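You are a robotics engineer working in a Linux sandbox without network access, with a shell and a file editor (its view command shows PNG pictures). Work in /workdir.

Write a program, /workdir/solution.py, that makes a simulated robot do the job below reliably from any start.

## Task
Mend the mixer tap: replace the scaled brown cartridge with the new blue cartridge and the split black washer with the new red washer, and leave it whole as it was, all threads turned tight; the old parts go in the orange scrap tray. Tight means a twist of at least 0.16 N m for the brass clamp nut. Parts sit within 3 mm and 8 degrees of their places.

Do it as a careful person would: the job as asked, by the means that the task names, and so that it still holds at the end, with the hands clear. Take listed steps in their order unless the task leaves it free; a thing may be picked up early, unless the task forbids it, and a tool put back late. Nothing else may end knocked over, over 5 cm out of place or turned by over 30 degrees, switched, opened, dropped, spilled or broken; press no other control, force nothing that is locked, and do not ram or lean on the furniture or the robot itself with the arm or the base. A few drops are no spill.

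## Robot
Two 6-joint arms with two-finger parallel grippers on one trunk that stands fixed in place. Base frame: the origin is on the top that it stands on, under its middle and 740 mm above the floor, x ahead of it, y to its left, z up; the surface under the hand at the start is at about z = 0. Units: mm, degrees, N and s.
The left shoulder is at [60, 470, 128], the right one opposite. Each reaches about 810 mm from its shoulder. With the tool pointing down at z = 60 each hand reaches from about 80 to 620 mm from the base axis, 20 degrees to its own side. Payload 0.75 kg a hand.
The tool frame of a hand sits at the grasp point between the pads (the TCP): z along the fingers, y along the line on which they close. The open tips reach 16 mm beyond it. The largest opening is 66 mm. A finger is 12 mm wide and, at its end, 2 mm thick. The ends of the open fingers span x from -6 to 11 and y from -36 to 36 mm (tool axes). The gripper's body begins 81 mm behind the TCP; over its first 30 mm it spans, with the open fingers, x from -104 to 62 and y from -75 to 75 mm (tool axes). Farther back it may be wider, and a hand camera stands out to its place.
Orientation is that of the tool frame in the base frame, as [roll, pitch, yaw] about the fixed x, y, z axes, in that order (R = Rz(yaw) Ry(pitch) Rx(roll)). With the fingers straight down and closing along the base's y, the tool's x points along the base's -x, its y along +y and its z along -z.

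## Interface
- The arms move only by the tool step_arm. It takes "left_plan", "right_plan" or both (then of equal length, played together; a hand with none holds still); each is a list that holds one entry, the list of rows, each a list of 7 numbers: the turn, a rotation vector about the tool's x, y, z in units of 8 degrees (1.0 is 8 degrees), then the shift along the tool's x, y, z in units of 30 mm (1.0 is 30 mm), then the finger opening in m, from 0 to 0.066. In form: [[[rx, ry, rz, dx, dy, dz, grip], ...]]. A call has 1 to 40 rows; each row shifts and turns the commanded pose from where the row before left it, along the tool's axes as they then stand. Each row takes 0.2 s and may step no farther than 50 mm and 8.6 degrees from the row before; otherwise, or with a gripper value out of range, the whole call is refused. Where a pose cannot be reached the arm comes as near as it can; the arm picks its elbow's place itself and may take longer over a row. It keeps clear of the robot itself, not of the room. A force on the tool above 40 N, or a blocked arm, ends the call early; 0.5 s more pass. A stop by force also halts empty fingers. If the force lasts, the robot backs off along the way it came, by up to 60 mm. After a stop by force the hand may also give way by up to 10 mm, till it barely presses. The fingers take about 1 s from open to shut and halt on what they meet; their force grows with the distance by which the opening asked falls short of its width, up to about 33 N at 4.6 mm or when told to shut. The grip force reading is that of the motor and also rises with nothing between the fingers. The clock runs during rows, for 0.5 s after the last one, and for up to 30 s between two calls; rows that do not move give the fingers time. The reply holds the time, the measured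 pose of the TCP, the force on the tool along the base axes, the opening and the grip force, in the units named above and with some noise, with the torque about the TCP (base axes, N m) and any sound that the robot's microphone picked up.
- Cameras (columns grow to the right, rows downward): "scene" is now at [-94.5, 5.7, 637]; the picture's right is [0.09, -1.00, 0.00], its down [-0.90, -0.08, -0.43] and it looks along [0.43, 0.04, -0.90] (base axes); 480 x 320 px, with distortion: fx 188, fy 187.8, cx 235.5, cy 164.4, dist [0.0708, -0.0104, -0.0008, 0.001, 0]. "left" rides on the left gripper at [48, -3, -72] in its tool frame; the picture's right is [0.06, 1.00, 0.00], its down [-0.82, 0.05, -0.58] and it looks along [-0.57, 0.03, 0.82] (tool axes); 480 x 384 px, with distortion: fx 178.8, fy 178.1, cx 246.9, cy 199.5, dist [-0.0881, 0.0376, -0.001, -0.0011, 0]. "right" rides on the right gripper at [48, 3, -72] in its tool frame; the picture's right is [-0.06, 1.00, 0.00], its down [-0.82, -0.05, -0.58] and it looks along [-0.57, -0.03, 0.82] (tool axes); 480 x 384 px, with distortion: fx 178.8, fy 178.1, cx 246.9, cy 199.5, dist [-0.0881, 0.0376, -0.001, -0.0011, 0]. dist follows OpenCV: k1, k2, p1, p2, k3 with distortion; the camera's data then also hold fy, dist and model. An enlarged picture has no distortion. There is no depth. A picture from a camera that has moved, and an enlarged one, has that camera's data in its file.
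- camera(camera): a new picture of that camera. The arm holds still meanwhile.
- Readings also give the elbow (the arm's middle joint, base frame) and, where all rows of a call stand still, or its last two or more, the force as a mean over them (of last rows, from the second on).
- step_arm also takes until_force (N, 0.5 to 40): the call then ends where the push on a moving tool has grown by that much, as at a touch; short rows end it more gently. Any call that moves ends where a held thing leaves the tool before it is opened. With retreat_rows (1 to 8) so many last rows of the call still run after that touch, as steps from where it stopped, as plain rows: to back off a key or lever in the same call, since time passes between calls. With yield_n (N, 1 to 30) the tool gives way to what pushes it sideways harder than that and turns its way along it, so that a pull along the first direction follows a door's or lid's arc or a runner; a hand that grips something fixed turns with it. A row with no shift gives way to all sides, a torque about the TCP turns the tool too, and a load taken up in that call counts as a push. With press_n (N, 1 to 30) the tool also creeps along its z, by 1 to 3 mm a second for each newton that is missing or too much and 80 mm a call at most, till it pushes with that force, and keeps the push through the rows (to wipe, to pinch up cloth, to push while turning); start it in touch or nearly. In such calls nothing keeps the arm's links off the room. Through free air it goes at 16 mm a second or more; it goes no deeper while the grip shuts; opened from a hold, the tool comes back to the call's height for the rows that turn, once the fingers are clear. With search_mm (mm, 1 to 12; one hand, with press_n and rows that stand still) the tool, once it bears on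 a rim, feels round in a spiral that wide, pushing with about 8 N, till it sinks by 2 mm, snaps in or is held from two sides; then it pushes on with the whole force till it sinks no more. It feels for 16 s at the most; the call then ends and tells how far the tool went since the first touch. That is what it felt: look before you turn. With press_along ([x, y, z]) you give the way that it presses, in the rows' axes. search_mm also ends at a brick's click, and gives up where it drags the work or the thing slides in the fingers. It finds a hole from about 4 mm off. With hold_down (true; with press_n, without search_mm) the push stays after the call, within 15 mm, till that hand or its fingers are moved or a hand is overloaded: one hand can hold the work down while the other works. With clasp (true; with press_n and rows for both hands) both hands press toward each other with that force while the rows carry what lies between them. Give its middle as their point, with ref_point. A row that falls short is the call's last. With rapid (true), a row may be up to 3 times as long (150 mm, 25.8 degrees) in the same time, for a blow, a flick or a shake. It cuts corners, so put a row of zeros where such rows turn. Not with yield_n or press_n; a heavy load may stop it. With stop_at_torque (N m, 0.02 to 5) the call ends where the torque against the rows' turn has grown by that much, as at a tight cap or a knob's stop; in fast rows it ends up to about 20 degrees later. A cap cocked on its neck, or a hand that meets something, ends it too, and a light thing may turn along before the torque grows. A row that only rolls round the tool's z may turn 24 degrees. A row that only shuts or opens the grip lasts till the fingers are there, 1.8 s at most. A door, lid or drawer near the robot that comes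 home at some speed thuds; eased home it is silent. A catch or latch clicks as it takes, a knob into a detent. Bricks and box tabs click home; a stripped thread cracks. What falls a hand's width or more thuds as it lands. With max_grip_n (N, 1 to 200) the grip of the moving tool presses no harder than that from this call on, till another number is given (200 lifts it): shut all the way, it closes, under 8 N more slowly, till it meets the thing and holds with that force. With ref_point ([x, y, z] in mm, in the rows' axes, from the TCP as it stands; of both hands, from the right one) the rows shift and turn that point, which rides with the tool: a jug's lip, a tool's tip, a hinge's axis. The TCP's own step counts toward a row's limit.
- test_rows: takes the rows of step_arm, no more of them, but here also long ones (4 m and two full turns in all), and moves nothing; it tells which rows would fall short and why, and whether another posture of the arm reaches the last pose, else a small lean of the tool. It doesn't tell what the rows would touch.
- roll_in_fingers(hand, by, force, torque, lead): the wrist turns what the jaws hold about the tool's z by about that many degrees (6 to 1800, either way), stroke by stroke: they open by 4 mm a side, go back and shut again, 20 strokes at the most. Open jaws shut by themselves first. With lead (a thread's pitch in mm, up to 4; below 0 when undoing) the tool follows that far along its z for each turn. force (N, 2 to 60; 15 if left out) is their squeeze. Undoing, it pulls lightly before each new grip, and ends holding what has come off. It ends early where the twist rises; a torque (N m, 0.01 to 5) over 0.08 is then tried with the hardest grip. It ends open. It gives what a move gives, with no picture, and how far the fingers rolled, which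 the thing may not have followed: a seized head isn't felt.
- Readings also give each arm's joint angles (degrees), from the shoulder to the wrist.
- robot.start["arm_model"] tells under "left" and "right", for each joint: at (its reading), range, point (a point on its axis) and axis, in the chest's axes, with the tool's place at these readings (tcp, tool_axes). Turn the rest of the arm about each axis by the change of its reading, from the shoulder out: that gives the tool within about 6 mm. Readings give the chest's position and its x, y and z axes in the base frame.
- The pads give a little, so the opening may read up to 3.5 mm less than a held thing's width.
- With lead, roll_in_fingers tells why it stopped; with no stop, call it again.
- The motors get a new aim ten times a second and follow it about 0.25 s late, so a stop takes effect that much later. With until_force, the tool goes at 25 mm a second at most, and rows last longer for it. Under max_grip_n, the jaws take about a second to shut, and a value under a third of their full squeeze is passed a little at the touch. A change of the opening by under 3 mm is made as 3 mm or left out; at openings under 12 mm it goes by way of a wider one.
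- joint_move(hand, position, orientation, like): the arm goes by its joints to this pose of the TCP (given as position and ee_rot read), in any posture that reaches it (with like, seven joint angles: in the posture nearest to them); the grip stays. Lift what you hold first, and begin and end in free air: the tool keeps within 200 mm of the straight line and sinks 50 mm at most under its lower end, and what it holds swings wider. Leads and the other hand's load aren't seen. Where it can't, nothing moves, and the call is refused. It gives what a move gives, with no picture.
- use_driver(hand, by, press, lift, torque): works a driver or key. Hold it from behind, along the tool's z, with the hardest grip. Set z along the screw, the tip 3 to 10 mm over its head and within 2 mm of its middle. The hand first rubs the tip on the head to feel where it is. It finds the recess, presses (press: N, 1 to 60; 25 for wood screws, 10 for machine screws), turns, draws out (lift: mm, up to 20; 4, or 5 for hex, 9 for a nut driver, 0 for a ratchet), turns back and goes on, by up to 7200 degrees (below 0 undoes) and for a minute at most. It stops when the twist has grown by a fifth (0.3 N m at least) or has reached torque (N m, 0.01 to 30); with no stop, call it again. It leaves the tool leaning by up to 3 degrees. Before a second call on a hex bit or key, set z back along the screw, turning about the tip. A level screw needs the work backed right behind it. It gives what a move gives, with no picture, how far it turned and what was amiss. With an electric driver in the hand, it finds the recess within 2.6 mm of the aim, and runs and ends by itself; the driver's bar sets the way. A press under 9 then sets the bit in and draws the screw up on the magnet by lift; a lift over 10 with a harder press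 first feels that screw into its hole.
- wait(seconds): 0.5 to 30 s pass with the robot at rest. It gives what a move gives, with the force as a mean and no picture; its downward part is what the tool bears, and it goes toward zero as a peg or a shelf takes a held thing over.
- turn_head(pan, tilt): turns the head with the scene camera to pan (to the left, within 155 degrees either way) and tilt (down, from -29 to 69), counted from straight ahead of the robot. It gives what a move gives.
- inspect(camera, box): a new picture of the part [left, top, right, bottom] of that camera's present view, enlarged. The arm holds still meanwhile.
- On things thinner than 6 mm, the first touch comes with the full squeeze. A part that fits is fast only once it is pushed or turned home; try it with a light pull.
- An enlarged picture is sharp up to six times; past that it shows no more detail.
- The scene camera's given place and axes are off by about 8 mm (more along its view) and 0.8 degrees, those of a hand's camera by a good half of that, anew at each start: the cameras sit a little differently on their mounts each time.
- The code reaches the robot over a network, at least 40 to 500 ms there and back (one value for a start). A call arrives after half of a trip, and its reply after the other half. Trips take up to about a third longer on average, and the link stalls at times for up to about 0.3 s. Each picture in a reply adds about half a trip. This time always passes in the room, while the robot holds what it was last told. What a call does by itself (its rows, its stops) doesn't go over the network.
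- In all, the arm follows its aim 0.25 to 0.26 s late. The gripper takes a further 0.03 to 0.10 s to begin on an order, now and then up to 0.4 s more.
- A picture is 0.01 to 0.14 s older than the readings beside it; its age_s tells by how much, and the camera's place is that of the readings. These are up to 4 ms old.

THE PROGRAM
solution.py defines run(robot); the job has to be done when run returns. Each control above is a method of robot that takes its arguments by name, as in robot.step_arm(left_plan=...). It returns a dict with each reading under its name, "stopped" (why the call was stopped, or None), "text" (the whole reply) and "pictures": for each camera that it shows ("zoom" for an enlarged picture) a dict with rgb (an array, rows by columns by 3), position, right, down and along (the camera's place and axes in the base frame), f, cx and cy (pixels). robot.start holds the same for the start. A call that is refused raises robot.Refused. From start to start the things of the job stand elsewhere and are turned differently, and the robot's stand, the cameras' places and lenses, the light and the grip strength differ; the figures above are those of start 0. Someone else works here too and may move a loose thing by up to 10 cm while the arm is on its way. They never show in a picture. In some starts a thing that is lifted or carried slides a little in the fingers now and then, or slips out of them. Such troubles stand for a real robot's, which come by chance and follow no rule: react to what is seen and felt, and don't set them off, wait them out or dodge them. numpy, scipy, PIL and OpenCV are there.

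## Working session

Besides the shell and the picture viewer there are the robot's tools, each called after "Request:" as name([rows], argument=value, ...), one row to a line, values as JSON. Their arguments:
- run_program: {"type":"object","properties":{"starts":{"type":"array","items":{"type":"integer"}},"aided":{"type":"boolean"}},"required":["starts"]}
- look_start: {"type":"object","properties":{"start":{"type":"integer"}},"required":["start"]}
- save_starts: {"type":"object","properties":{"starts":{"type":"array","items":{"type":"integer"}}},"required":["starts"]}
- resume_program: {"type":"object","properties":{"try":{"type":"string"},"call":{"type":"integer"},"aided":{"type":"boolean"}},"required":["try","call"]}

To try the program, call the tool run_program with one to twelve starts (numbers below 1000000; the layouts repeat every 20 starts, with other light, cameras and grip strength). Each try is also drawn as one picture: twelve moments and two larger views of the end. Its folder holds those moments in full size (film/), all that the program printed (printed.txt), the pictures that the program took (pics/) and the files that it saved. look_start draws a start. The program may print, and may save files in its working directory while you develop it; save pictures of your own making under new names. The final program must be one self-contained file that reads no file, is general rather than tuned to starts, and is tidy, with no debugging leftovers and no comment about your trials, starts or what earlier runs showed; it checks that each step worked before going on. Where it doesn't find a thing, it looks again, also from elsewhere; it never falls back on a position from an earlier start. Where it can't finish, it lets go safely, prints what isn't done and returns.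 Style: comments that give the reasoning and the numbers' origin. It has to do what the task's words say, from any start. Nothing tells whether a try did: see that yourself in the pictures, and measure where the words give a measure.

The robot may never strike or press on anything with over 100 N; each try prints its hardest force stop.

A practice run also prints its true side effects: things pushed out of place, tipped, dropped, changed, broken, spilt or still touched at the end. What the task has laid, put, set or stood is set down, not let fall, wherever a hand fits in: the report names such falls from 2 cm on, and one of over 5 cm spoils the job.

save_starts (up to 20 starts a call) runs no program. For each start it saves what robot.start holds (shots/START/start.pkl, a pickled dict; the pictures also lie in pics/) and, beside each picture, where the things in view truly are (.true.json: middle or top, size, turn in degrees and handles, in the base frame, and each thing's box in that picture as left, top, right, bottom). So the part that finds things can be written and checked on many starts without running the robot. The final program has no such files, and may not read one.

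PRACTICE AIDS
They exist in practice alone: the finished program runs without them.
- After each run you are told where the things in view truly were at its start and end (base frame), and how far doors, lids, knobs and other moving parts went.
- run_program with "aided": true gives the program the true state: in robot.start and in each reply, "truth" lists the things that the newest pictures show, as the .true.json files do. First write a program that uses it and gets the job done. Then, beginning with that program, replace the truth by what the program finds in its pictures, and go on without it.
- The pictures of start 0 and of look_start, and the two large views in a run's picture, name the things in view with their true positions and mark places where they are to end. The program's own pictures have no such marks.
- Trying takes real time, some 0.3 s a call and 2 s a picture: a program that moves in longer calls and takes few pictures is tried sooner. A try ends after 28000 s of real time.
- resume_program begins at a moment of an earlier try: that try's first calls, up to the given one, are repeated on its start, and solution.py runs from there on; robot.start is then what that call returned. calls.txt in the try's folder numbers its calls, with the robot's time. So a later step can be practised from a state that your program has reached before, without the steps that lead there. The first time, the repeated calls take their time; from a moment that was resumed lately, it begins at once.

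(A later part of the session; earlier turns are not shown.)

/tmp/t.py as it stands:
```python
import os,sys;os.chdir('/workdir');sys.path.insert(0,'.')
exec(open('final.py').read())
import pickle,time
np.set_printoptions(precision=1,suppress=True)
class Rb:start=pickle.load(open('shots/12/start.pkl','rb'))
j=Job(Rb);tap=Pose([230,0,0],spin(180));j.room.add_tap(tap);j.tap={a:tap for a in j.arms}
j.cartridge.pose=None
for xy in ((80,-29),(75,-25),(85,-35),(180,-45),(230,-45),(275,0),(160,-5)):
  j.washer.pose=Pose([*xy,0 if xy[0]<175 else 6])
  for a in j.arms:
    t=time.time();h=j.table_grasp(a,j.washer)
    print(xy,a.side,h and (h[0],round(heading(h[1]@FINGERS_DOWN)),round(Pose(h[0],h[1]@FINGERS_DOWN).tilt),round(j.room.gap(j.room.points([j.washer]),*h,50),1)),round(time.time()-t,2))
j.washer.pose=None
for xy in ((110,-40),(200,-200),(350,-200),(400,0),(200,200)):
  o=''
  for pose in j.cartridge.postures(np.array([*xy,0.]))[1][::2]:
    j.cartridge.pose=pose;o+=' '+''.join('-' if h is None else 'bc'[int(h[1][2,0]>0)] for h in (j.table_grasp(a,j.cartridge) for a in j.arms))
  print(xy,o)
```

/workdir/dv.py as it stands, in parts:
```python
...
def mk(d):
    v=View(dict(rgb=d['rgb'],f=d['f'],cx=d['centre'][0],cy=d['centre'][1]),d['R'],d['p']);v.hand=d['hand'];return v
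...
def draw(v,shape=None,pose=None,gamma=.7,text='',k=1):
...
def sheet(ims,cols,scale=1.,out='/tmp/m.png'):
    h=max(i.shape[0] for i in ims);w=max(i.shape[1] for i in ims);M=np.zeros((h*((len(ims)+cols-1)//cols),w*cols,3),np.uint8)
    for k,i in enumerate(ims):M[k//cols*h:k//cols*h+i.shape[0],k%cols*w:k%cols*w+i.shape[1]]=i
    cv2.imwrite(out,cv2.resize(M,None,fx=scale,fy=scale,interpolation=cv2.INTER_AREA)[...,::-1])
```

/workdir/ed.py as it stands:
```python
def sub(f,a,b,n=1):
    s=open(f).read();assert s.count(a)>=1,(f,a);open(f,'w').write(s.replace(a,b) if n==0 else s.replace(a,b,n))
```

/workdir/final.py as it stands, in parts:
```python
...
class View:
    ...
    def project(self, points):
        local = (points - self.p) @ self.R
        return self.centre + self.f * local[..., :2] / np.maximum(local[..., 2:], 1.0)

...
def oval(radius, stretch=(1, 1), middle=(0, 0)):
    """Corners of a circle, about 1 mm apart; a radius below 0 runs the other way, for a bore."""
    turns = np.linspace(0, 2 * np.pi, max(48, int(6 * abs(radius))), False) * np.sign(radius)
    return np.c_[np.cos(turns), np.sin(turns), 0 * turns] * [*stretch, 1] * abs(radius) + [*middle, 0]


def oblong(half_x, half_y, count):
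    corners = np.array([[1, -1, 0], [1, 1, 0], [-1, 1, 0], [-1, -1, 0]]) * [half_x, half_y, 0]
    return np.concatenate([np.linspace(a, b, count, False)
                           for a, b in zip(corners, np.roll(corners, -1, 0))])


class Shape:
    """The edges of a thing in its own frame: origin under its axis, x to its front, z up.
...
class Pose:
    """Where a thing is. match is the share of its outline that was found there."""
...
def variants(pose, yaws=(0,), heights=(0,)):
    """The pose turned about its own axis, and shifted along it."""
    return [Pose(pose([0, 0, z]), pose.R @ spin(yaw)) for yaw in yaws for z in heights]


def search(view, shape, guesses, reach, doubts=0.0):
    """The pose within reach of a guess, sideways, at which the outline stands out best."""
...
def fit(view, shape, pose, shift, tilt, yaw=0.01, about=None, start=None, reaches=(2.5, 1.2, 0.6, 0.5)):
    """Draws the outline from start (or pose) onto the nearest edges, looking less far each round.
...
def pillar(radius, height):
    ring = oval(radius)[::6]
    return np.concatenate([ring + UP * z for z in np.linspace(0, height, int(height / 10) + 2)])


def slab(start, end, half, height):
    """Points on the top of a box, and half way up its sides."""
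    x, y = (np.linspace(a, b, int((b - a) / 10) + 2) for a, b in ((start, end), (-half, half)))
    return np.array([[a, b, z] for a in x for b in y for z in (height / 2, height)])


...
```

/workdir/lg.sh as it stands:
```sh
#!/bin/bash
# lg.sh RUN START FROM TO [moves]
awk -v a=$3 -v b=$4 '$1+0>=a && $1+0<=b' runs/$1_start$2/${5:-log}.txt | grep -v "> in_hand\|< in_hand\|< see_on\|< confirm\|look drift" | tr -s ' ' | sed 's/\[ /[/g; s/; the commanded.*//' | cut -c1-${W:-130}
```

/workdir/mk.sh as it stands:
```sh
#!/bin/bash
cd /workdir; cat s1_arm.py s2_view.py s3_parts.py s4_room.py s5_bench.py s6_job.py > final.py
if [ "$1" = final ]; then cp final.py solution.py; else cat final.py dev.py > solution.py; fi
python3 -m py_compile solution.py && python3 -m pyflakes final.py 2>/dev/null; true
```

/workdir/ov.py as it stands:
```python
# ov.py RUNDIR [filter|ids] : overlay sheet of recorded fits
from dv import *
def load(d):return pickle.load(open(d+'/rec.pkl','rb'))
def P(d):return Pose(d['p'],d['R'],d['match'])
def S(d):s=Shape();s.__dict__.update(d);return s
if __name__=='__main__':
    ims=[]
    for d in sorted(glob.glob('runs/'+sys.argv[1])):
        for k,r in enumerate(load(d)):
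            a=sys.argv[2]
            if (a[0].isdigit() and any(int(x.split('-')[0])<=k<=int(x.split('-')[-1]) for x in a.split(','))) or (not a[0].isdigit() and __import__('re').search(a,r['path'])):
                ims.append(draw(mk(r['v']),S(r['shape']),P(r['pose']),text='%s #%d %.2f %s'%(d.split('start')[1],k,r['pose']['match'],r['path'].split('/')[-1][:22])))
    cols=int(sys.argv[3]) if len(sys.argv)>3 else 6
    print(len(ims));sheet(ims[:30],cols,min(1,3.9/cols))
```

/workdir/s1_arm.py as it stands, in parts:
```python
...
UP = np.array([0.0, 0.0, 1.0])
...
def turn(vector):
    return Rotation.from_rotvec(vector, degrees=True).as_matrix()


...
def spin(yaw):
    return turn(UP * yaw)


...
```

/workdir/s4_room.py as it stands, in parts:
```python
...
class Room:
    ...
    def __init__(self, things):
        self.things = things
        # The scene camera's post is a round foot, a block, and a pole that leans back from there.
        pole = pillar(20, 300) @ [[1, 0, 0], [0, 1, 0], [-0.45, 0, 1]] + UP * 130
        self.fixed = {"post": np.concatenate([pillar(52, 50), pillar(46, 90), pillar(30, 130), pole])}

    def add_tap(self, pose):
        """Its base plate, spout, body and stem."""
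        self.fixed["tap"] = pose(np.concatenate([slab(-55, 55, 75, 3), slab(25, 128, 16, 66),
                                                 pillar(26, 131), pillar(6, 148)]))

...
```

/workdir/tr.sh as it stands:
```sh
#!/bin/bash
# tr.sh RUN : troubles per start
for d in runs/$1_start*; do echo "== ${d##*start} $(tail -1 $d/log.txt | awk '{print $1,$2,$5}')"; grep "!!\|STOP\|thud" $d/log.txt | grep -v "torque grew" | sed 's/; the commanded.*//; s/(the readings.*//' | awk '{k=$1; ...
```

View /tmp/m.png

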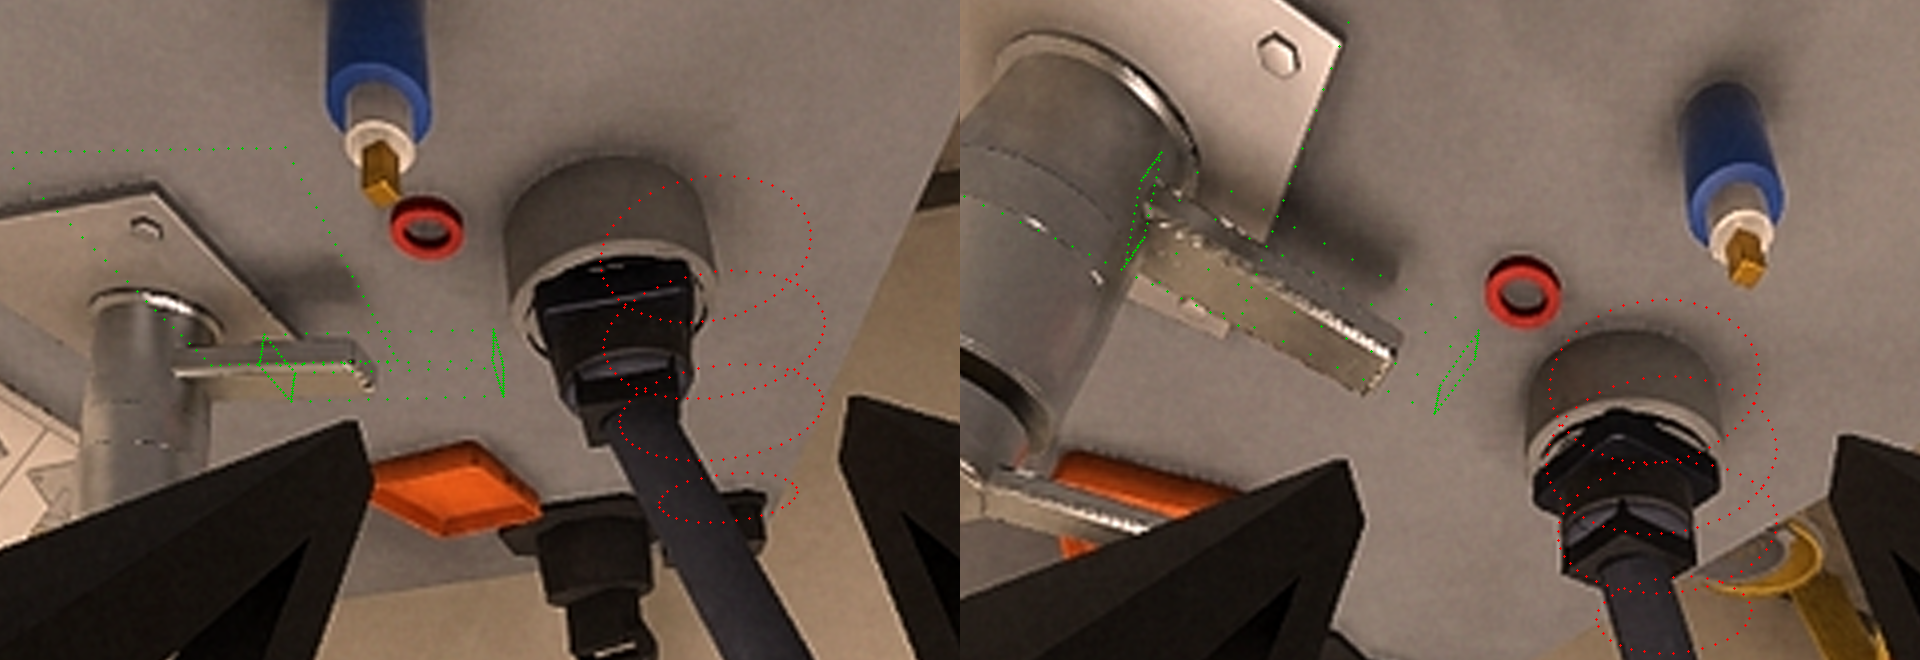

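```bash
cd /workdir && python3 - <<'E'
from ov import *
tap=Pose([230,0,0],spin(180));D=pickle.load(open('runs/033_start12/post.pkl','rb'))
plate=Shape([(oblong(55,75,30),6,6,'any',None)])
K=[[([80,-29,8],(426,231)),([61,-126,82],(381,191)),([175,-75,6],(157,183)),([189,-61,9],(146,228))],
   [([80,-29,8],(1523-960,296)),([61,-126,82],(1745-960,274)),([175,-75,6],(1342-960,46)),([189,-61,9],(1279-960,55))]]
ims=[];V=[];C=[]
for d,kk in zip(D,K):
    v=mk(d);v.hand=None
    g=search(v,plate,variants(tap,range(-6,7,2)),30);g=fit(v,plate,g,10,2,3)
    c=(v.project(g([120,0,40]))*4).astype(int);c=np.maximum(c-[480,330],0)
    X=np.array([a for a,b in kk],float);U=(np.array([b for a,b in kk])+c)/4-.5;R0,p0=v.R,v.p
    def f(x):
        v.R=turn(x[:3])@R0;v.p=p0+x[3:];return np.r_[(v.project(X)-U).ravel(),x[3:]*.05]
    s=least_squares(f,np.zeros(6));f(s.x);print(s.x,s.fun.std());V.append(v);C.append(c)
    k=4;im=draw(v,k=k,gamma=1.)
    def box(x0,x1,h,z0,z1):
        c=np.array([[x,y,z] for x in(x0,x1) for y in(-h,h) for z in(z0,z1)],float)
        return np.concatenate([np.linspace(a,b,8) for a in c for b in c if (a!=b).sum()==1])
    for u in v.project(tap(box(25,106,12,54,68))):cv2.circle(im,tuple(int(x) for x in np.clip((u+.5)*k,-99,9999)),1,(0,255,0),-1)
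    X=np.concatenate([oval(50)[::6],oval(50)[::6]+UP*50,box(-32,32,32,50,90),box(-22,22,22,90,130)])
    for u in v.project(X):cv2.circle(im,tuple(int(x) for x in np.clip((u+.5)*k,-99,9999)),1,(255,0,0),-1)
    ims.append(im[c[1]:c[1]+660,c[0]+100:c[0]+860])
sheet(ims[:2],2,1)
E
```

```text
[  1.83   5.35  -2.44 -17.54   5.16   2.74] 0.5440913519554492
[ 2.64  4.41 -4.09 -5.05  1.80 -3.03] 0.33341615186638873
```

View /tmp/m.png

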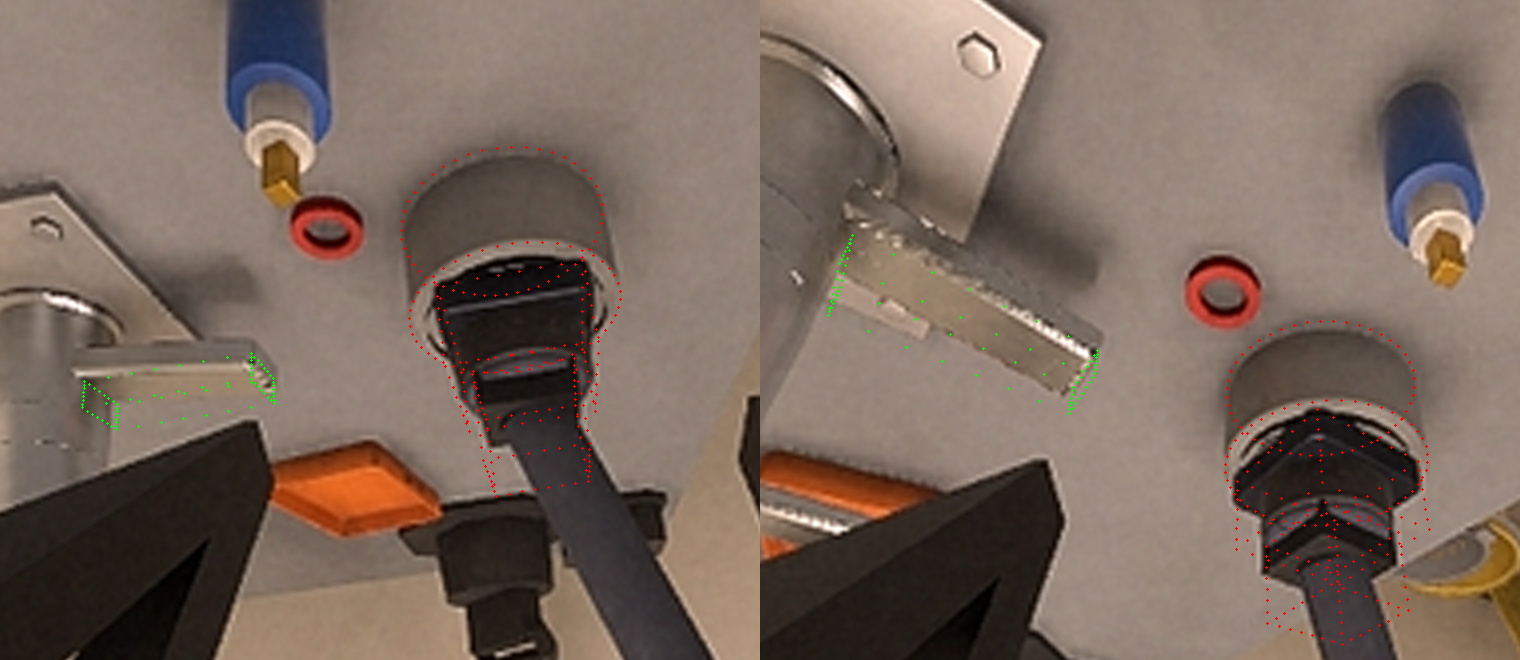

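```bash
cd /workdir && python3 - <<'E'
from ed import sub
f='s4_room.py'
sub(f,"pillar(20, 300) @ [[1, 0, 0], [0, 1, 0], [-0.45, 0, 1]] + UP * 130","pillar(18, 330) @ [[1, 0, 0], [0, 1, 0], [-0.42, 0, 1]] + UP * 100")
sub(f,"pillar(52, 50), pillar(46, 90), pillar(30, 130), pole","pillar(49, 52), pillar(46, 72), pillar(32, 102), pole")
sub(f,"slab(25, 128, 16, 66)","slab(25, 107, 13, 64)")
E
./mk.sh; python3 /tmp/t.py
```

```text
(80, -29) right (array([ 81.3, -28.7,  19.6]), -165, 16, np.float64(2.4)) 0.14
(80, -29) left (array([ 81.3, -28.7,  19.6]), -165, 16, np.float64(2.4)) 0.14
(75, -25) right (array([ 76.3, -24.7,  19.6]), -165, 16, np.float64(2.7)) 0.14
(75, -25) left (array([ 76.3, -24.7,  19.6]), -165, 16, np.float64(2.7)) 0.13
(85, -35) right (array([ 88.2, -35. ,  18. ]), 0, 0, np.float64(2.6)) 0.1
(85, -35) left (array([ 88.2, -35. ,  18. ]), 0, 0, np.float64(2.6)) 0.1
(180, -45) right (array([180. , -52.5,  23.9]), -90, 16, np.float64(5.0)) 0.12
(180, -45) left (array([180. , -52.5,  23.9]), -90, 16, np.float64(5.0)) 0.12
(230, -45) right (array([230. , -56.2,  22.5]), -90, 32, np.float64(5.0)) 0.11
(230, -45) left None 0.1
(275, 0) right (array([286.2,   0. ,  22.5]), 0, 32, np.float64(4.1)) 0.08
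(275, 0) left (array([286.2,   0. ,  22.5]), 0, 32, np.float64(4.1)) 0.08
(160, -5) right None 0.12
(160, -5) left None 0.13
(110, -40)  -- -- -- -- -- -- -- -- -- -- -- -- c- -- c- c- -- --
(200, -200)  b- c- -- -c -- c- bb bb b- b- b- c- -- -- b- b- b- b-
(350, -200)  -- -- -- -- -- cb cb c- b- b- c- -- -- b- b- b- b- b-
(400, 0)  -- -- -b -b -b -b -- -c -- -- -- c- -- b- b- b- b- --
(200, 200)  -b -b -b -b -b -- -- -c -b -b -b bb bb -c -- c- -- -c
```

Request:
run_program(starts=[7,10,11,12,13,18,19,0,2,3,24,28], aided=true)

```text
start 7: the program ran to its end; ended at 998 s after 640 calls; force stops 0; side effects: none; picture: runs/036_start7/film.png
truly, at the start (base frame, mm): new blue cartridge middle [237.0, 75.0, 41.0], turned 101.0 degrees; new red washer middle [76.0, -253.0, 4.0], turned 8.0 degrees; chrome shroud middle [180.0, -50.0, 108.0], turned -90.0 degrees; mixer handle middle [149.0, -50.0, 145.0], turned -90.0 degrees; scrap tray top [193.0, 217.0, 4.0], turned -125.0 degrees; leaflet middle [412.0, -37.0, 133.0], turned -94.0 degrees; orange scrap tray middle [193.0, 217.0, 13.0], turned -125.0 degrees
truly, at the end (base frame, mm): new blue cartridge middle [178.0, -50.0, 107.0], turned -90.0 degrees; chrome shroud middle [180.0, -50.0, 108.0], turned -90.0 degrees; mixer handle middle [150.0, -50.0, 145.0], turned -90.0 degrees; scaled brown cartridge middle [175.0, 192.0, 45.0], turned -62.0 degrees; split black washer middle [210.0, 242.0, 8.0], turned -30.0 degrees; scrap tray top [193.0, 217.0, 4.0], turned -125.0 degrees; orange scrap tray middle [193.0, 217.0, 13.0], turned -125.0 degrees; leaflet middle [412.0, -37.0, 133.0], turned -94.0 degrees
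The tap is mended, and the old parts are in the tray.

start 10: the program ran to its end; ended at 775 s after 507 calls; force stops 0; side effects: none; picture: runs/036_start10/film.png
truly, at the start (base frame, mm): new blue cartridge middle [143.0, -43.0, 41.0], turned -92.0 degrees; new red washer middle [375.0, -165.0, 4.0], turned 98.0 degrees; chrome shroud middle [330.0, 0.0, 108.0], turned -90.0 degrees; mixer handle middle [299.0, 0.0, 145.0], turned -90.0 degrees; scrap tray top [194.0, 145.0, 4.0], turned -112.0 degrees; orange scrap tray middle [194.0, 145.0, 13.0], turned -112.0 degrees; leaflet middle [600.0, -8.0, 133.0], turned -74.0 degrees
truly, at the end (base frame, mm): new blue cartridge middle [329.0, 0.0, 107.0], turned -90.0 degrees; new red washer middle [329.0, 0.0, 120.0], turned 113.0 degrees; chrome shroud middle [330.0, 0.0, 108.0], turned -90.0 degrees; mixer handle middle [299.0, 0.0, 145.0], turned -90.0 degrees; scaled brown cartridge middle [181.0, 119.0, 45.0], turned -60.0 degrees; split black washer middle [205.0, 172.0, 8.0], turned -30.0 degrees; scrap tray top [194.0, 145.0, 4.0], turned -112.0 degrees; orange scrap tray middle [194.0, 145.0, 13.0], turned -112.0 degrees
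The tap is mended, and the old parts are in the tray.

start 11: the program ran to its end; ended at 659 s after 537 calls; force stops 0; side effects: none; picture: runs/036_start11/film.png
truly, at the start (base frame, mm): new blue cartridge middle [377.0, -132.0, 41.0], turned 72.0 degrees; new red washer middle [252.0, -215.0, 4.0], turned 10.0 degrees; chrome shroud middle [280.0, -50.0, 108.0], turned -90.0 degrees; mixer handle middle [249.0, -50.0, 145.0], turned -90.0 degrees; scrap tray top [386.0, 223.0, 4.0], turned -89.0 degrees; orange scrap tray middle [386.0, 223.0, 13.0], turned -89.0 degrees; leaflet middle [568.0, 68.0, 133.0], turned -86.0 degrees
truly, at the end (base frame, mm): new blue cartridge middle [279.0, -50.0, 107.0], turned -91.0 degrees; new red washer middle [280.0, -50.0, 120.0], turned 8.0 degrees; chrome shroud middle [280.0, -50.0, 108.0], turned -90.0 degrees; mixer handle middle [249.0, -50.0, 145.0], turned -91.0 degrees; scaled brown cartridge middle [381.0, 190.0, 45.0], turned -150.0 degrees; split black washer middle [378.0, 248.0, 8.0], turned -136.0 degrees; scrap tray top [382.0, 219.0, 4.0], turned -89.0 degrees; orange scrap tray middle [382.0, 219.0, 13.0], turned -89.0 degrees
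The tap is mended, and the old parts are in the tray.

start 12: the program ran to its end; ended at 680 s after 522 calls; force stops 0; side effects: none; picture: runs/036_start12/film.png
truly, at the start (base frame, mm): new blue cartridge middle [61.0, -126.0, 41.0], turned -164.0 degrees; new red washer middle [80.0, -29.0, 4.0], turned 107.0 degrees; chrome shroud middle [230.0, 0.0, 108.0], turned -90.0 degrees; mixer handle middle [199.0, 0.0, 145.0], turned -90.0 degrees; scrap tray top [162.0, 278.0, 4.0], turned -80.0 degrees; leaflet middle [433.0, -40.0, 133.0], turned -99.0 degrees; orange scrap tray middle [162.0, 278.0, 13.0], turned -80.0 degrees
truly, at the end (base frame, mm): chrome shroud middle [230.0, 0.0, 108.0], turned -90.0 degrees; mixer handle middle [200.0, 0.0, 145.0], turned -91.0 degrees; scaled brown cartridge middle [162.0, 246.0, 45.0], turned -136.0 degrees; split black washer middle [152.0, 305.0, 8.0], turned -165.0 degrees; scrap tray top [161.0, 276.0, 4.0], turned -80.0 degrees; orange scrap tray middle [161.0, 276.0, 13.0], turned -80.0 degrees; leaflet middle [433.0, -40.0, 133.0], turned -99.0 degrees
The tap is mended, and the old parts are in the tray.

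start 13: the program ran to its end; ended at 1117 s after 918 calls; force stops 1, the hardest at 40 N; side effects: none; picture: runs/036_start13/film.png
truly, at the start (base frame, mm): new blue cartridge middle [150.0, -126.0, 41.0], turned -114.0 degrees; new red washer middle [180.0, -229.0, 4.0], turned 1.0 degrees; chrome shroud middle [280.0, -50.0, 108.0], turned -90.0 degrees; mixer handle middle [249.0, -50.0, 145.0], turned -90.0 degrees; scrap tray top [327.0, 245.0, 4.0], turned -94.0 degrees; leaflet middle [554.0, -162.0, 133.0], turned -104.0 degrees; orange scrap tray middle [327.0, 245.0, 13.0], turned -94.0 degrees
truly, at the end (base frame, mm): new blue cartridge middle [279.0, -50.0, 107.0], turned -91.0 degrees; new red washer middle [279.0, -50.0, 120.0], turned 134.0 degrees; chrome shroud middle [280.0, -50.0, 108.0], turned -90.0 degrees; mixer handle middle [250.0, -49.0, 145.0], turned -92.0 degrees; scaled brown cartridge middle [322.0, 214.0, 45.0], turned -79.0 degrees; split black washer middle [326.0, 274.0, 8.0], turned -135.0 degrees; scrap tray top [328.0, 244.0, 4.0], turned -94.0 degrees; orange scrap tray middle [328.0, 244.0, 13.0], turned -94.0 degrees; leaflet middle [554.0, -162.0, 133.0], turned -104.0 degrees
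The tap is mended, and the old parts are in the tray.

start 18: the program ran to its end; ended at 639 s after 528 calls; force stops 0; side effects: none; picture: runs/036_start18/film.png
truly, at the start (base frame, mm): new blue cartridge middle [320.0, -150.0, 41.0], turned 13.0 degrees; new red washer middle [440.0, 58.0, 4.0], turned -19.0 degrees; chrome shroud middle [330.0, 0.0, 108.0], turned -90.0 degrees; mixer handle middle [299.0, 0.0, 145.0], turned -90.0 degrees; scrap tray top [212.0, 212.0, 4.0], turned -98.0 degrees; orange scrap tray middle [212.0, 212.0, 13.0], turned -98.0 degrees; leaflet middle [636.0, 20.0, 133.0], turned -84.0 degrees
truly, at the end (base frame, mm): new blue cartridge middle [329.0, 0.0, 107.0], turned -91.0 degrees; new red washer middle [331.0, 0.0, 120.0], turned -15.0 degrees; chrome shroud middle [330.0, 0.0, 108.0], turned -90.0 degrees; mixer handle middle [300.0, 1.0, 145.0], turned -92.0 degrees; scaled brown cartridge middle [205.0, 188.0, 45.0], turned -44.0 degrees; split black washer middle [210.0, 247.0, 8.0], turned -15.0 degrees; scrap tray top [211.0, 212.0, 4.0], turned -98.0 degrees; orange scrap tray middle [211.0, 212.0, 13.0], turned -98.0 degrees
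The tap is mended, and the old parts are in the tray.

start 19: the program ran to its end; ended at 656 s after 515 calls; force stops 0; side effects: none; picture: runs/036_start19/film.png
truly, at the start (base frame, mm): new blue cartridge middle [264.0, -272.0, 41.0], turned 30.0 degrees; new red washer middle [133.0, -232.0, 4.0], turned -43.0 degrees; chrome shroud middle [280.0, -100.0, 108.0], turned -90.0 degrees; mixer handle middle [249.0, -100.0, 145.0], turned -90.0 degrees; scrap tray top [205.0, 215.0, 4.0], turned -111.0 degrees; leaflet middle [533.0, -76.0, 133.0], turned -71.0 degrees; orange scrap tray middle [205.0, 215.0, 13.0], turned -111.0 degrees
truly, at the end (base frame, mm): chrome shroud middle [280.0, -100.0, 108.0], turned -90.0 degrees; mixer handle middle [249.0, -100.0, 145.0], turned -91.0 degrees; scaled brown cartridge middle [196.0, 186.0, 45.0], turned -56.0 degrees; split black washer middle [221.0, 242.0, 8.0], turned -14.0 degrees; scrap tray top [205.0, 215.0, 4.0], turned -111.0 degrees; orange scrap tray middle [205.0, 215.0, 13.0], turned -111.0 degrees
The tap is mended, and the old parts are in the tray.

start 0: the program ran to its end; ended at 600 s after 467 calls; force stops 0; side effects: none; picture: runs/036_start0/film.png
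truly, at the start (base frame, mm): new blue cartridge middle [202.0, -143.0, 41.0], turned 46.0 degrees; new red washer middle [108.0, -177.0, 4.0], turned 168.0 degrees; chrome shroud middle [230.0, 0.0, 108.0], turned -90.0 degrees; mixer handle middle [199.0, 0.0, 145.0], turned -90.0 degrees; scrap tray top [151.0, 247.0, 4.0], turned -124.0 degrees; leaflet middle [530.0, -131.0, 133.0], turned -79.0 degrees; orange scrap tray middle [151.0, 247.0, 13.0], turned -124.0 degrees
truly, at the end (base frame, mm): new blue cartridge middle [228.0, 0.0, 107.0], turned -89.0 degrees; chrome shroud middle [230.0, 0.0, 108.0], turned -90.0 degrees; mixer handle middle [200.0, 0.0, 145.0], turned -89.0 degrees; scaled brown cartridge middle [133.0, 221.0, 45.0], turned -61.0 degrees; split black washer middle [168.0, 274.0, 8.0], turned -30.0 degrees; scrap tray top [152.0, 247.0, 4.0], turned -124.0 degrees; orange scrap tray middle [152.0, 247.0, 13.0], turned -124.0 degrees; leaflet middle [530.0, -131.0, 133.0], turned -79.0 degrees
The tap is mended, and the old parts are in the tray.

start 2: the program ran to its end; ended at 928 s after 592 calls; force stops 0; side effects: none; picture: runs/036_start2/film.png
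truly, at the start (base frame, mm): new blue cartridge middle [154.0, -116.0, 41.0], turned -81.0 degrees; new red washer middle [224.0, -211.0, 4.0], turned 60.0 degrees; chrome shroud middle [280.0, -50.0, 108.0], turned -90.0 degrees; mixer handle middle [249.0, -50.0, 145.0], turned -90.0 degrees; scrap tray top [185.0, 256.0, 4.0], turned -96.0 degrees; leaflet middle [491.0, 2.0, 133.0], turned -94.0 degrees; orange scrap tray middle [185.0, 256.0, 13.0], turned -96.0 degrees
truly, at the end (base frame, mm): new blue cartridge middle [278.0, -50.0, 107.0], turned -94.0 degrees; new red washer middle [280.0, -50.0, 120.0], turned 26.0 degrees; chrome shroud middle [280.0, -50.0, 108.0], turned -90.0 degrees; mixer handle middle [250.0, -48.0, 145.0], turned -94.0 degrees; scaled brown cartridge middle [175.0, 225.0, 45.0], turned -152.0 degrees; split black washer middle [184.0, 281.0, 8.0], turned -135.0 degrees; scrap tray top [185.0, 256.0, 4.0], turned -96.0 degrees; orange scrap tray middle [185.0, 256.0, 13.0], turned -96.0 degrees
The tap is mended, and the old parts are in the tray.

start 3: the program ran to its end; ended at 668 s after 530 calls; force stops 0; side effects: none; picture: runs/036_start3/film.png
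truly, at the start (base frame, mm): new blue cartridge middle [299.0, -272.0, 41.0], turned -156.0 degrees; new red washer middle [184.0, -147.0, 4.0], turned 82.0 degrees; chrome shroud middle [330.0, -50.0, 108.0], turned -90.0 degrees; mixer handle middle [299.0, -50.0, 145.0], turned -90.0 degrees; scrap tray top [185.0, 193.0, 4.0], turned -94.0 degrees; orange scrap tray middle [185.0, 193.0, 13.0], turned -94.0 degrees; leaflet middle [622.0, -69.0, 133.0], turned -78.0 degrees
truly, at the end (base frame, mm): new blue cartridge middle [329.0, -50.0, 107.0], turned -90.0 degrees; new red washer middle [329.0, -51.0, 120.0], turned 82.0 degrees; chrome shroud middle [330.0, -50.0, 108.0], turned -90.0 degrees; mixer handle middle [299.0, -50.0, 145.0], turned -90.0 degrees; scaled brown cartridge middle [181.0, 162.0, 45.0], turned -56.0 degrees; split black washer middle [187.0, 222.0, 8.0], turned 15.0 degrees; scrap tray top [185.0, 193.0, 4.0], turned -94.0 degrees; orange scrap tray middle [185.0, 193.0, 13.0], turned -94.0 degrees
The tap is mended, and the old parts are in the tray.

start 24: the program ran to its end; ended at 832 s after 526 calls; force stops 0; side effects: none; picture: runs/036_start24/film.png
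truly, at the start (base frame, mm): new blue cartridge middle [245.0, -234.0, 41.0], turned 122.0 degrees; new red washer middle [323.0, -104.0, 4.0], turned -51.0 degrees; chrome shroud middle [330.0, 50.0, 108.0], turned -90.0 degrees; mixer handle middle [300.0, 50.0, 145.0], turned -90.0 degrees; scrap tray top [180.0, 213.0, 4.0], turned -63.0 degrees; orange scrap tray middle [180.0, 213.0, 13.0], turned -63.0 degrees; leaflet middle [577.0, 112.0, 133.0], turned -110.0 degrees
truly, at the end (base frame, mm): new blue cartridge middle [329.0, 50.0, 107.0], turned -90.0 degrees; new red washer middle [329.0, 50.0, 120.0], turned -51.0 degrees; chrome shroud middle [330.0, 50.0, 108.0], turned -90.0 degrees; mixer handle middle [300.0, 49.0, 145.0], turned -89.0 degrees; scaled brown cartridge middle [187.0, 179.0, 45.0], turned -124.0 degrees; split black washer middle [162.0, 231.0, 8.0], turned -123.0 degrees; scrap tray top [176.0, 206.0, 4.0], turned -63.0 degrees; orange scrap tray middle [176.0, 206.0, 13.0], turned -63.0 degrees
The tap is mended, and the old parts are in the tray.

start 28: the program ran to its end; ended at 721 s after 535 calls; force stops 0; side effects: none; picture: runs/036_start28/film.png
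truly, at the start (base frame, mm): new blue cartridge middle [416.0, -177.0, 41.0], turned 123.0 degrees; new red washer middle [278.0, -239.0, 4.0], turned -155.0 degrees; chrome shroud middle [330.0, -100.0, 108.0], turned -90.0 degrees; mixer handle middle [299.0, -100.0, 145.0], turned -90.0 degrees; scrap tray top [287.0, 160.0, 4.0], turned -74.0 degrees; orange scrap tray middle [287.0, 160.0, 13.0], turned -74.0 degrees; leaflet middle [670.0, -227.0, 133.0], turned -92.0 degrees
truly, at the end (base frame, mm): new red washer middle [330.0, -100.0, 120.0], turned -155.0 degrees; chrome shroud middle [330.0, -100.0, 108.0], turned -90.0 degrees; mixer handle middle [299.0, -100.0, 145.0], turned -90.0 degrees; scaled brown cartridge middle [295.0, 134.0, 45.0], turned -132.0 degrees; split black washer middle [278.0, 191.0, 8.0], turned 180.0 degrees; scrap tray top [287.0, 160.0, 4.0], turned -74.0 degrees; orange scrap tray middle [287.0, 160.0, 13.0], turned -74.0 degrees
The tap is mended, and the old parts are in the tray.
```

```bash
cd /workdir && mkdir -p old/v036 && cp s?_*.py dev.py old/v036/ && ./tr.sh 036; grep -h "thud\|crack" runs/036_*/log.txt | head
```

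```text
== 0 467 600 442
== 10 507 775 559
== 11 537 659 486
== 12 522 680 504
== 13 918 1117 874
 437 554 !! slide_on Trouble the new washer does not go on
 610 744 !! slide_on Trouble the new washer does not go on
 796 954 STOP stopped in row 3 (right hand): the force on the tool passed its limit at 40 N 
== 18 528 638 481
== 19 515 656 470
== 2 592 928 654
== 24 526 832 587
== 28 535 720 523
== 3 530 668 486
== 7 640 997 686
```

```bash
cd /workdir && grep -n "fit_washer" runs/036_start13/log.txt | head -3; W=150 ./lg.sh 036 13 345 400
```

```text
321: 340   453  > fit_washer new washer
450: 437   554   !! fit_washer Trouble the new washer does not go on
452: 440   559  > fit_washer new washer
 347 461 fit#52 s1.00 P[181.9 -227.5 0.3] y0 t0.1 m0.97 d [-0.3 -0.0 -0.0] rot [-0.0 -0.1 0.0]
 351 468 shut r 28.5 at [185.2 -229.0 19.2] yaw -15
 352 468 fit#53 s0.97 P[182.3 -227.7 -0.7] y-15 t0.2 m0.98 d [0.6 0.4 -1.1] rot [0.0 0.2 -0.0]
 353 470 > slide_on new washer P[279.9 -47.1 117.4] y177 t0.0 m0.79 32 ((19 0))
 354 470 T new red washer [180.0, -231.0, 35.0] y 1.0 t 0 [31.0, 39.0]
 354 470 fit#54 s0.98 P[182.0 -229.1 30.7] y-15 t0.9 m0.96 d [-0.3 0.6 0.8] rot [-0.2 0.6 -0.0]
 359 476 T new red washer [279.0, -47.0, 161.0] y 12.0 t 1 [156.0, 165.0]
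 359 476 fit#55 s0.96 P[280.7 -45.6 157.2] y-4 t0.8 m0.94 d [0.4 0.2 0.1] rot [0.0 0.8 0.0]
 363 482 push 0 to [283.4 -47.4 155.3] err [-0.4 0.4 -0.6] F [0.5 -2.3 1.8] op 31.5
 364 482 T new red washer [278.0, -48.0, 139.0] y 12.0 t 2 [135.0, 144.0]
 364 482 fit#56 s0.94 P[279.6 -46.7 136.1] y-3 t2.0 m0.94 d [0.1 0.0 0.2] rot [0.0 -1.8 0.2]
 364 482 < slide_on ([283.4 -47.4 136.0] R-3)
 365 483 shut r 30.8 at [282.6 -47.1 154.6] yaw -3
 365 483 > slide_on new washer P[279.9 -47.1 117.4] y177 t0.0 m0.79 16 ((13 1) (8 1))
 366 483 fit#57 s0.94 P[279.5 -46.6 136.1] y-3 t2.4 m0.92 d [0.5 0.2 0.1] rot [0.1 -0.3 -0.0]
 370 488 push 1 to [284.2 -47.3 149.0] err [2.6 2.2 2.7] F [4.6 7.5 12.4] op 30.8
 371 489 push 1 to [284.2 -47.3 149.0] err [2.3 1.7 2.5] F [7.0 13.0 1.8] op 30.8
 372 491 push 1 to [284.2 -47.3 144.0] err [2.3 1.5 7.5] F [2.1 1.5 12.0] op 30.8
 373 492 push 1 to [284.2 -47.3 144.0] err [2.3 1.4 7.4] F [2.6 1.8 14.0] op 30.8
 374 492 T new blue cartridge [279.0, -50.0, 107.0] y -92.0 t 0 [66.0, 148.0]
 374 492 T new red washer [281.0, -47.0, 136.0] y 13.0 t 1 [132.0, 140.0]
 374 492 fit#58 s0.92 P[282.8 -45.1 132.9] y-3 t1.2 m0.89 d [0.3 0.3 0.1] rot [0.1 -0.1 0.0]
 376 494 T new blue cartridge [278.0, -50.0, 107.0] y -92.0 t 0 [66.0, 148.0]
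 376 494 T new red washer [278.0, -47.0, 141.0] y 13.0 t 1 [137.0, 145.0]
 376 494 fit#59 s0.89 P[279.9 -45.7 137.7] y-3 t0.1 m0.91 d [0.2 0.1 0.0] rot [-0.0 0.1 -0.0]
 384 502 push 1 to [284.1 -47.3 149.1] err [0.3 1.5 2.4] F [7.7 16.5 4.7] op 30.3
 385 504 push 1 to [284.1 -47.3 144.1] err [0.3 1.6 7.5] F [2.3 6.0 17.9] op 30.3
 386 505 push 1 to [284.1 -47.3 144.1] err [0.4 1.6 7.5] F [-3.0 -5.1 9.5] op 30.3
 387 505 T new blue cartridge [279.0, -50.0, 107.0] y -92.0 t 0 [66.0, 148.0]
 387 505 T new red washer [279.0, -47.0, 136.0] y 31.0 t 0 [132.0, 140.0]
 387 505 fit#60 s0.91 P[280.7 -45.1 132.8] y-3 t1.1 m0.91 d [0.4 0.1 -0.1] rot [-0.2 -0.4 -0.1]
 389 506 T new blue cartridge [278.0, -51.0, 107.0] y -92.0 t 1 [66.0, 149.0]
 389 506 T new red washer [278.0, -48.0, 140.0] y 31.0 t 1 [136.0, 144.0]
 389 506 fit#61 s0.91 P[279.7 -46.9 136.5] y-3 t0.5 m0.90 d [0.1 0.3 -0.1] rot [-0.1 -0.1 -0.0]
 390 508 push 1 to [284.3 -47.3 149.2] err [1.0 0.7 2.3] F [2.3 4.1 7.2] op 30.3
 391 510 push 1 to [284.3 -47.3 144.2] err [1.3 1.7 7.4] F [4.5 8.6 15.1] op 30.3
 392 511 push 1 to [284.3 -47.3 144.2] err [1.2 1.7 7.3] F [3.6 7.9 15.0] op 30.3
 393 511 T new blue cartridge [279.0, -50.0, 107.0] y -92.0 t 0 [66.0, 148.0]
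 393 511 T new red washer [280.0, -46.0, 136.0] y 31.0 t 0 [132.0, 140.0]
 393 511 fit#62 s0.90 P[281.4 -44.9 132.5] y-3 t0.9 m0.91 d [0.1 0.2 -0.1] rot [-0.2 -0.3 0.0]
 395 512 T new blue cartridge [278.0, -50.0, 107.0] y -92.0 t 1 [66.0, 149.0]
 395 512 T new red washer [279.0, -49.0, 144.0] y 31.0 t 1 [140.0, 148.0]
 395 512 fit#63 s0.91 P[280.2 -47.4 140.9] y-3 t0.4 m0.95 d [0.3 0.2 0.6] rot [-0.2 0.1 -0.0]
 400 518 push 1 to [283.2 -47.3 148.9] err [0.9 2.4 2.2] F [5.8 9.6 13.8] op 30.3
```

```bash
cd /workdir && W=190 ./lg.sh 036 13 359 403 moves
```

```text
360 r to [283.4 -47.4 171.3] d [-1.0 -1.4 -4.7] err [0.7 -0.3 -0.9] rot [-0.1 -0.2 -0.2] push None F [9.7 18.2 2.8] lag [0.20 -0.78 0.28 -0.17 -0.22 0.25]
361 r to [283.4 -47.4 171.3] d [-0.7 0.3 0.9] err [-0.5 0.5 -0.8] rot [-0.0 -0.3 0.5] push None F [4.8 9.6 -1.6] lag [0.20 -0.75 -0.28 0.17 -0.02 -0.25]
362 r to [283.4 -47.4 171.3] d [0.5 -0.5 0.8] err [-0.1 0.0 -0.4] rot [0.1 0.3 -0.2] push None F [-5.6 -9.8 -5.5] lag [-0.20 0.38 -0.28 0.17 0.22 0.25]
363 r to [283.4 -47.4 155.3] d [0.1 -0.0 -15.6] err [-0.4 0.4 -0.6] rot [0.1 -0.2 -0.1] push 0 F [0.5 -2.3 1.8] lag [0.05 0.71 0.04 -0.00 0.08 0.01]
365 r fingers 0 drift [-0.7 -0.1 -0.1]
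367 r to [284.2 -47.3 155.0] d [1.2 -0.5 0.2] err [-0.2 -1.4 -0.7] rot [-0.3 -0.2 0.2] push None F [-7.2 -13.9 -4.0] lag [-0.20 0.78 -0.28 0.17 0.22 -0.25]
368 r to [284.2 -47.3 155.0] d [0.2 1.4 0.7] err [-1.5 -0.3 -0.1] rot [0.0 0.3 0.2] push None F [-7.2 -12.8 -3.9] lag [-0.20 0.78 -0.28 0.17 0.16 -0.16]
369 r to [284.2 -47.3 155.0] d [1.5 0.3 0.1] err [0.2 -0.3 0.2] rot [0.0 0.0 0.0] push None F [-5.3 -10.8 -1.4] lag [-0.13 0.78 -0.28 -0.17 0.17 0.25]
370 r to [284.2 -47.3 149.0] d [-0.2 0.3 -6.2] err [2.6 2.2 2.7] rot [0.4 -0.5 -0.2] push 1 F [4.6 7.5 12.4] lag [0.21 0.67 1.16 0.15 -0.25 0.01]
371 r to [284.2 -47.3 149.0] d [-2.6 -2.2 -2.7] err [2.3 1.7 2.5] rot [0.5 -0.5 0.1] push 1 F [7.0 13.0 1.8] lag [0.26 -0.57 0.84 0.41 0.04 -0.08]
372 r to [284.2 -47.3 144.0] d [-2.3 -1.7 -7.5] err [2.3 1.5 7.5] rot [0.9 -0.6 -0.0] push 1 F [2.1 1.5 12.0] lag [0.30 1.21 1.08 0.36 -0.27 -0.13]
373 r to [284.2 -47.3 144.0] d [-2.3 -1.5 -7.5] err [2.3 1.4 7.4] rot [0.8 -0.6 0.1] push 1 F [2.6 1.8 14.0] lag [0.28 1.27 1.14 0.40 -0.32 -0.05]
375 r to [284.2 -47.3 158.0] d [-2.6 -1.8 6.4] err [-0.3 1.3 -1.6] rot [-0.1 -0.1 0.1] push None F [-6.0 -12.9 -4.6] lag [0.20 0.78 -0.28 0.17 0.22 0.25]
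377 r to [284.1 -47.3 155.1] d [0.0 -1.4 -1.2] err [0.6 1.8 2.0] rot [0.5 -0.1 -0.1] push None F [8.9 16.7 2.8] lag [-0.20 -0.65 0.28 0.17 -0.22 0.24]
378 r to [284.1 -47.3 155.1] d [-0.6 -1.8 -2.0] err [0.6 -0.8 1.4] rot [0.0 -0.2 -0.3] push None F [8.8 17.2 1.3] lag [0.13 -0.44 0.28 -0.17 0.22 -0.01]
379 r to [284.1 -47.3 155.1] d [-0.6 0.8 -1.4] err [-0.9 -1.5 1.1] rot [-0.1 0.2 0.1] push None F [-5.6 -9.2 -5.1] lag [0.13 0.68 -0.28 0.17 -0.04 -0.25]
380 r to [284.1 -47.3 155.1] d [0.9 1.5 -1.1] err [-0.7 -0.5 2.2] rot [0.1 0.3 -0.3] push None F [-6.4 -13.3 -2.8] lag [0.17 0.78 -0.28 -0.01 -0.22 0.25]
381 r to [284.1 -47.3 155.1] d [0.7 0.5 -2.2] err [0.8 0.5 -0.8] rot [0.4 -0.4 -0.2] push None F [2.4 4.1 3.8] lag [0.17 0.78 0.28 -0.17 -0.22 -0.25]
382 r to [284.1 -47.3 155.1] d [-0.8 -0.5 0.8] err [-0.1 -0.7 -0.0] rot [-0.3 0.2 0.2] push None F [-7.2 -13.9 -3.7] lag [0.20 0.78 -0.28 0.17 0.22 -0.25]
383 r to [284.1 -47.3 155.1] d [0.1 0.7 0.0] err [-0.2 0.2 0.5] rot [-0.2 0.1 -0.3] push None F [5.1 9.9 1.3] lag [0.14 -0.57 0.28 0.17 -0.22 0.25]
384 r to [284.1 -47.3 149.1] d [0.2 -0.2 -6.5] err [0.3 1.5 2.4] rot [0.3 -0.2 0.2] push 1 F [7.7 16.5 4.7] lag [-0.22 -0.55 0.80 0.18 -0.31 -0.06]
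385 r to [284.1 -47.3 144.1] d [-0.3 -1.5 -7.4] err [0.3 1.6 7.5] rot [1.0 -0.3 0.2] push 1 F [2.3 6.0 17.9] lag [-0.17 1.38 0.81 0.00 -0.24 0.03]
386 r to [284.1 -47.3 144.1] d [-0.3 -1.6 -7.5] err [0.4 1.6 7.5] rot [1.0 -0.3 0.2] push 1 F [-3.0 -5.1 9.5] lag [-0.16 1.49 0.83 -0.33 -0.23 0.46]
388 r to [284.1 -47.3 158.1] d [-0.7 -1.7 6.5] err [-0.3 -0.0 -2.7] rot [-0.2 0.1 0.1] push None F [-5.8 -12.3 -5.2] lag [0.20 0.78 -0.28 -0.17 0.22 0.25]
390 r to [284.3 -47.3 149.2] d [0.3 -0.3 -6.1] err [1.0 0.7 2.3] rot [0.3 -0.2 0.3] push 1 F [2.3 4.1 7.2] lag [-0.13 0.79 0.66 0.24 -0.26 0.13]
391 r to [284.3 -47.3 144.2] d [-1.0 -0.7 -7.3] err [1.3 1.7 7.4] rot [0.8 -0.4 0.2] push 1 F [4.5 8.6 15.1] lag [0.23 1.19 1.27 0.07 -0.62 0.47]
392 r to [284.3 -47.3 144.2] d [-1.3 -1.7 -7.4] err [1.2 1.7 7.3] rot [0.9 -0.4 0.1] push 1 F [3.6 7.9 15.0] lag [0.27 1.27 1.13 0.04 -0.46 0.42]
394 r to [284.3 -47.3 158.2] d [-1.4 -2.0 6.9] err [0.0 -0.5 0.9] rot [-0.0 0.1 0.2] push None F [-5.9 -13.8 -4.5] lag [0.20 0.78 -0.28 0.05 0.22 0.25]
396 r to [283.2 -47.3 154.9] d [-1.4 0.3 -4.4] err [0.9 1.5 1.0] rot [0.2 -0.2 0.0] push None F [9.8 18.2 3.7] lag [0.18 -0.78 0.28 0.17 -0.22 0.25]
397 r to [283.2 -47.3 154.9] d [-0.9 -1.5 -1.0] err [0.1 0.6 0.5] rot [0.3 -0.2 0.0] push None F [10.1 17.8 3.2] lag [0.16 -0.78 0.28 0.13 0.16 0.23]
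398 r to [283.2 -47.3 154.9] d [-0.1 -0.6 -0.5] err [-0.5 -1.4 0.7] rot [0.1 0.2 -0.2] push None F [-7.0 -12.3 -5.1] lag [-0.20 0.78 -0.28 0.17 0.22 0.22]
399 r to [283.2 -47.3 154.9] d [0.5 1.4 -0.7] err [-0.2 -0.2 0.7] rot [-0.2 -0.2 0.0] push None F [-6.9 -14.2 -4.6] lag [0.20 0.78 -0.28 -0.17 0.22 0.15]
400 r to [283.2 -47.3 148.9] d [0.2 0.2 -6.7] err [0.9 2.4 2.2] rot [0.6 -0.2 -0.2] push 1 F [5.8 9.6 13.8] lag [-0.18 0.85 0.78 0.07 0.02 0.07]
401 r to [283.2 -47.3 143.9] d [-0.9 -2.4 -7.2] err [0.8 2.3 7.3] rot [1.0 -0.4 -0.2] push 1 F [3.9 8.5 18.4] lag [-0.15 1.30 1.09 0.01 -0.28 -0.39]
402 r to [283.2 -47.3 143.9] d [-0.8 -2.3 -7.3] err [0.8 2.4 7.3] rot [1.0 -0.5 0.1] push 1 F [1.8 4.2 15.1] lag [-0.20 1.31 1.06 -0.20 -0.17 -0.18]
```

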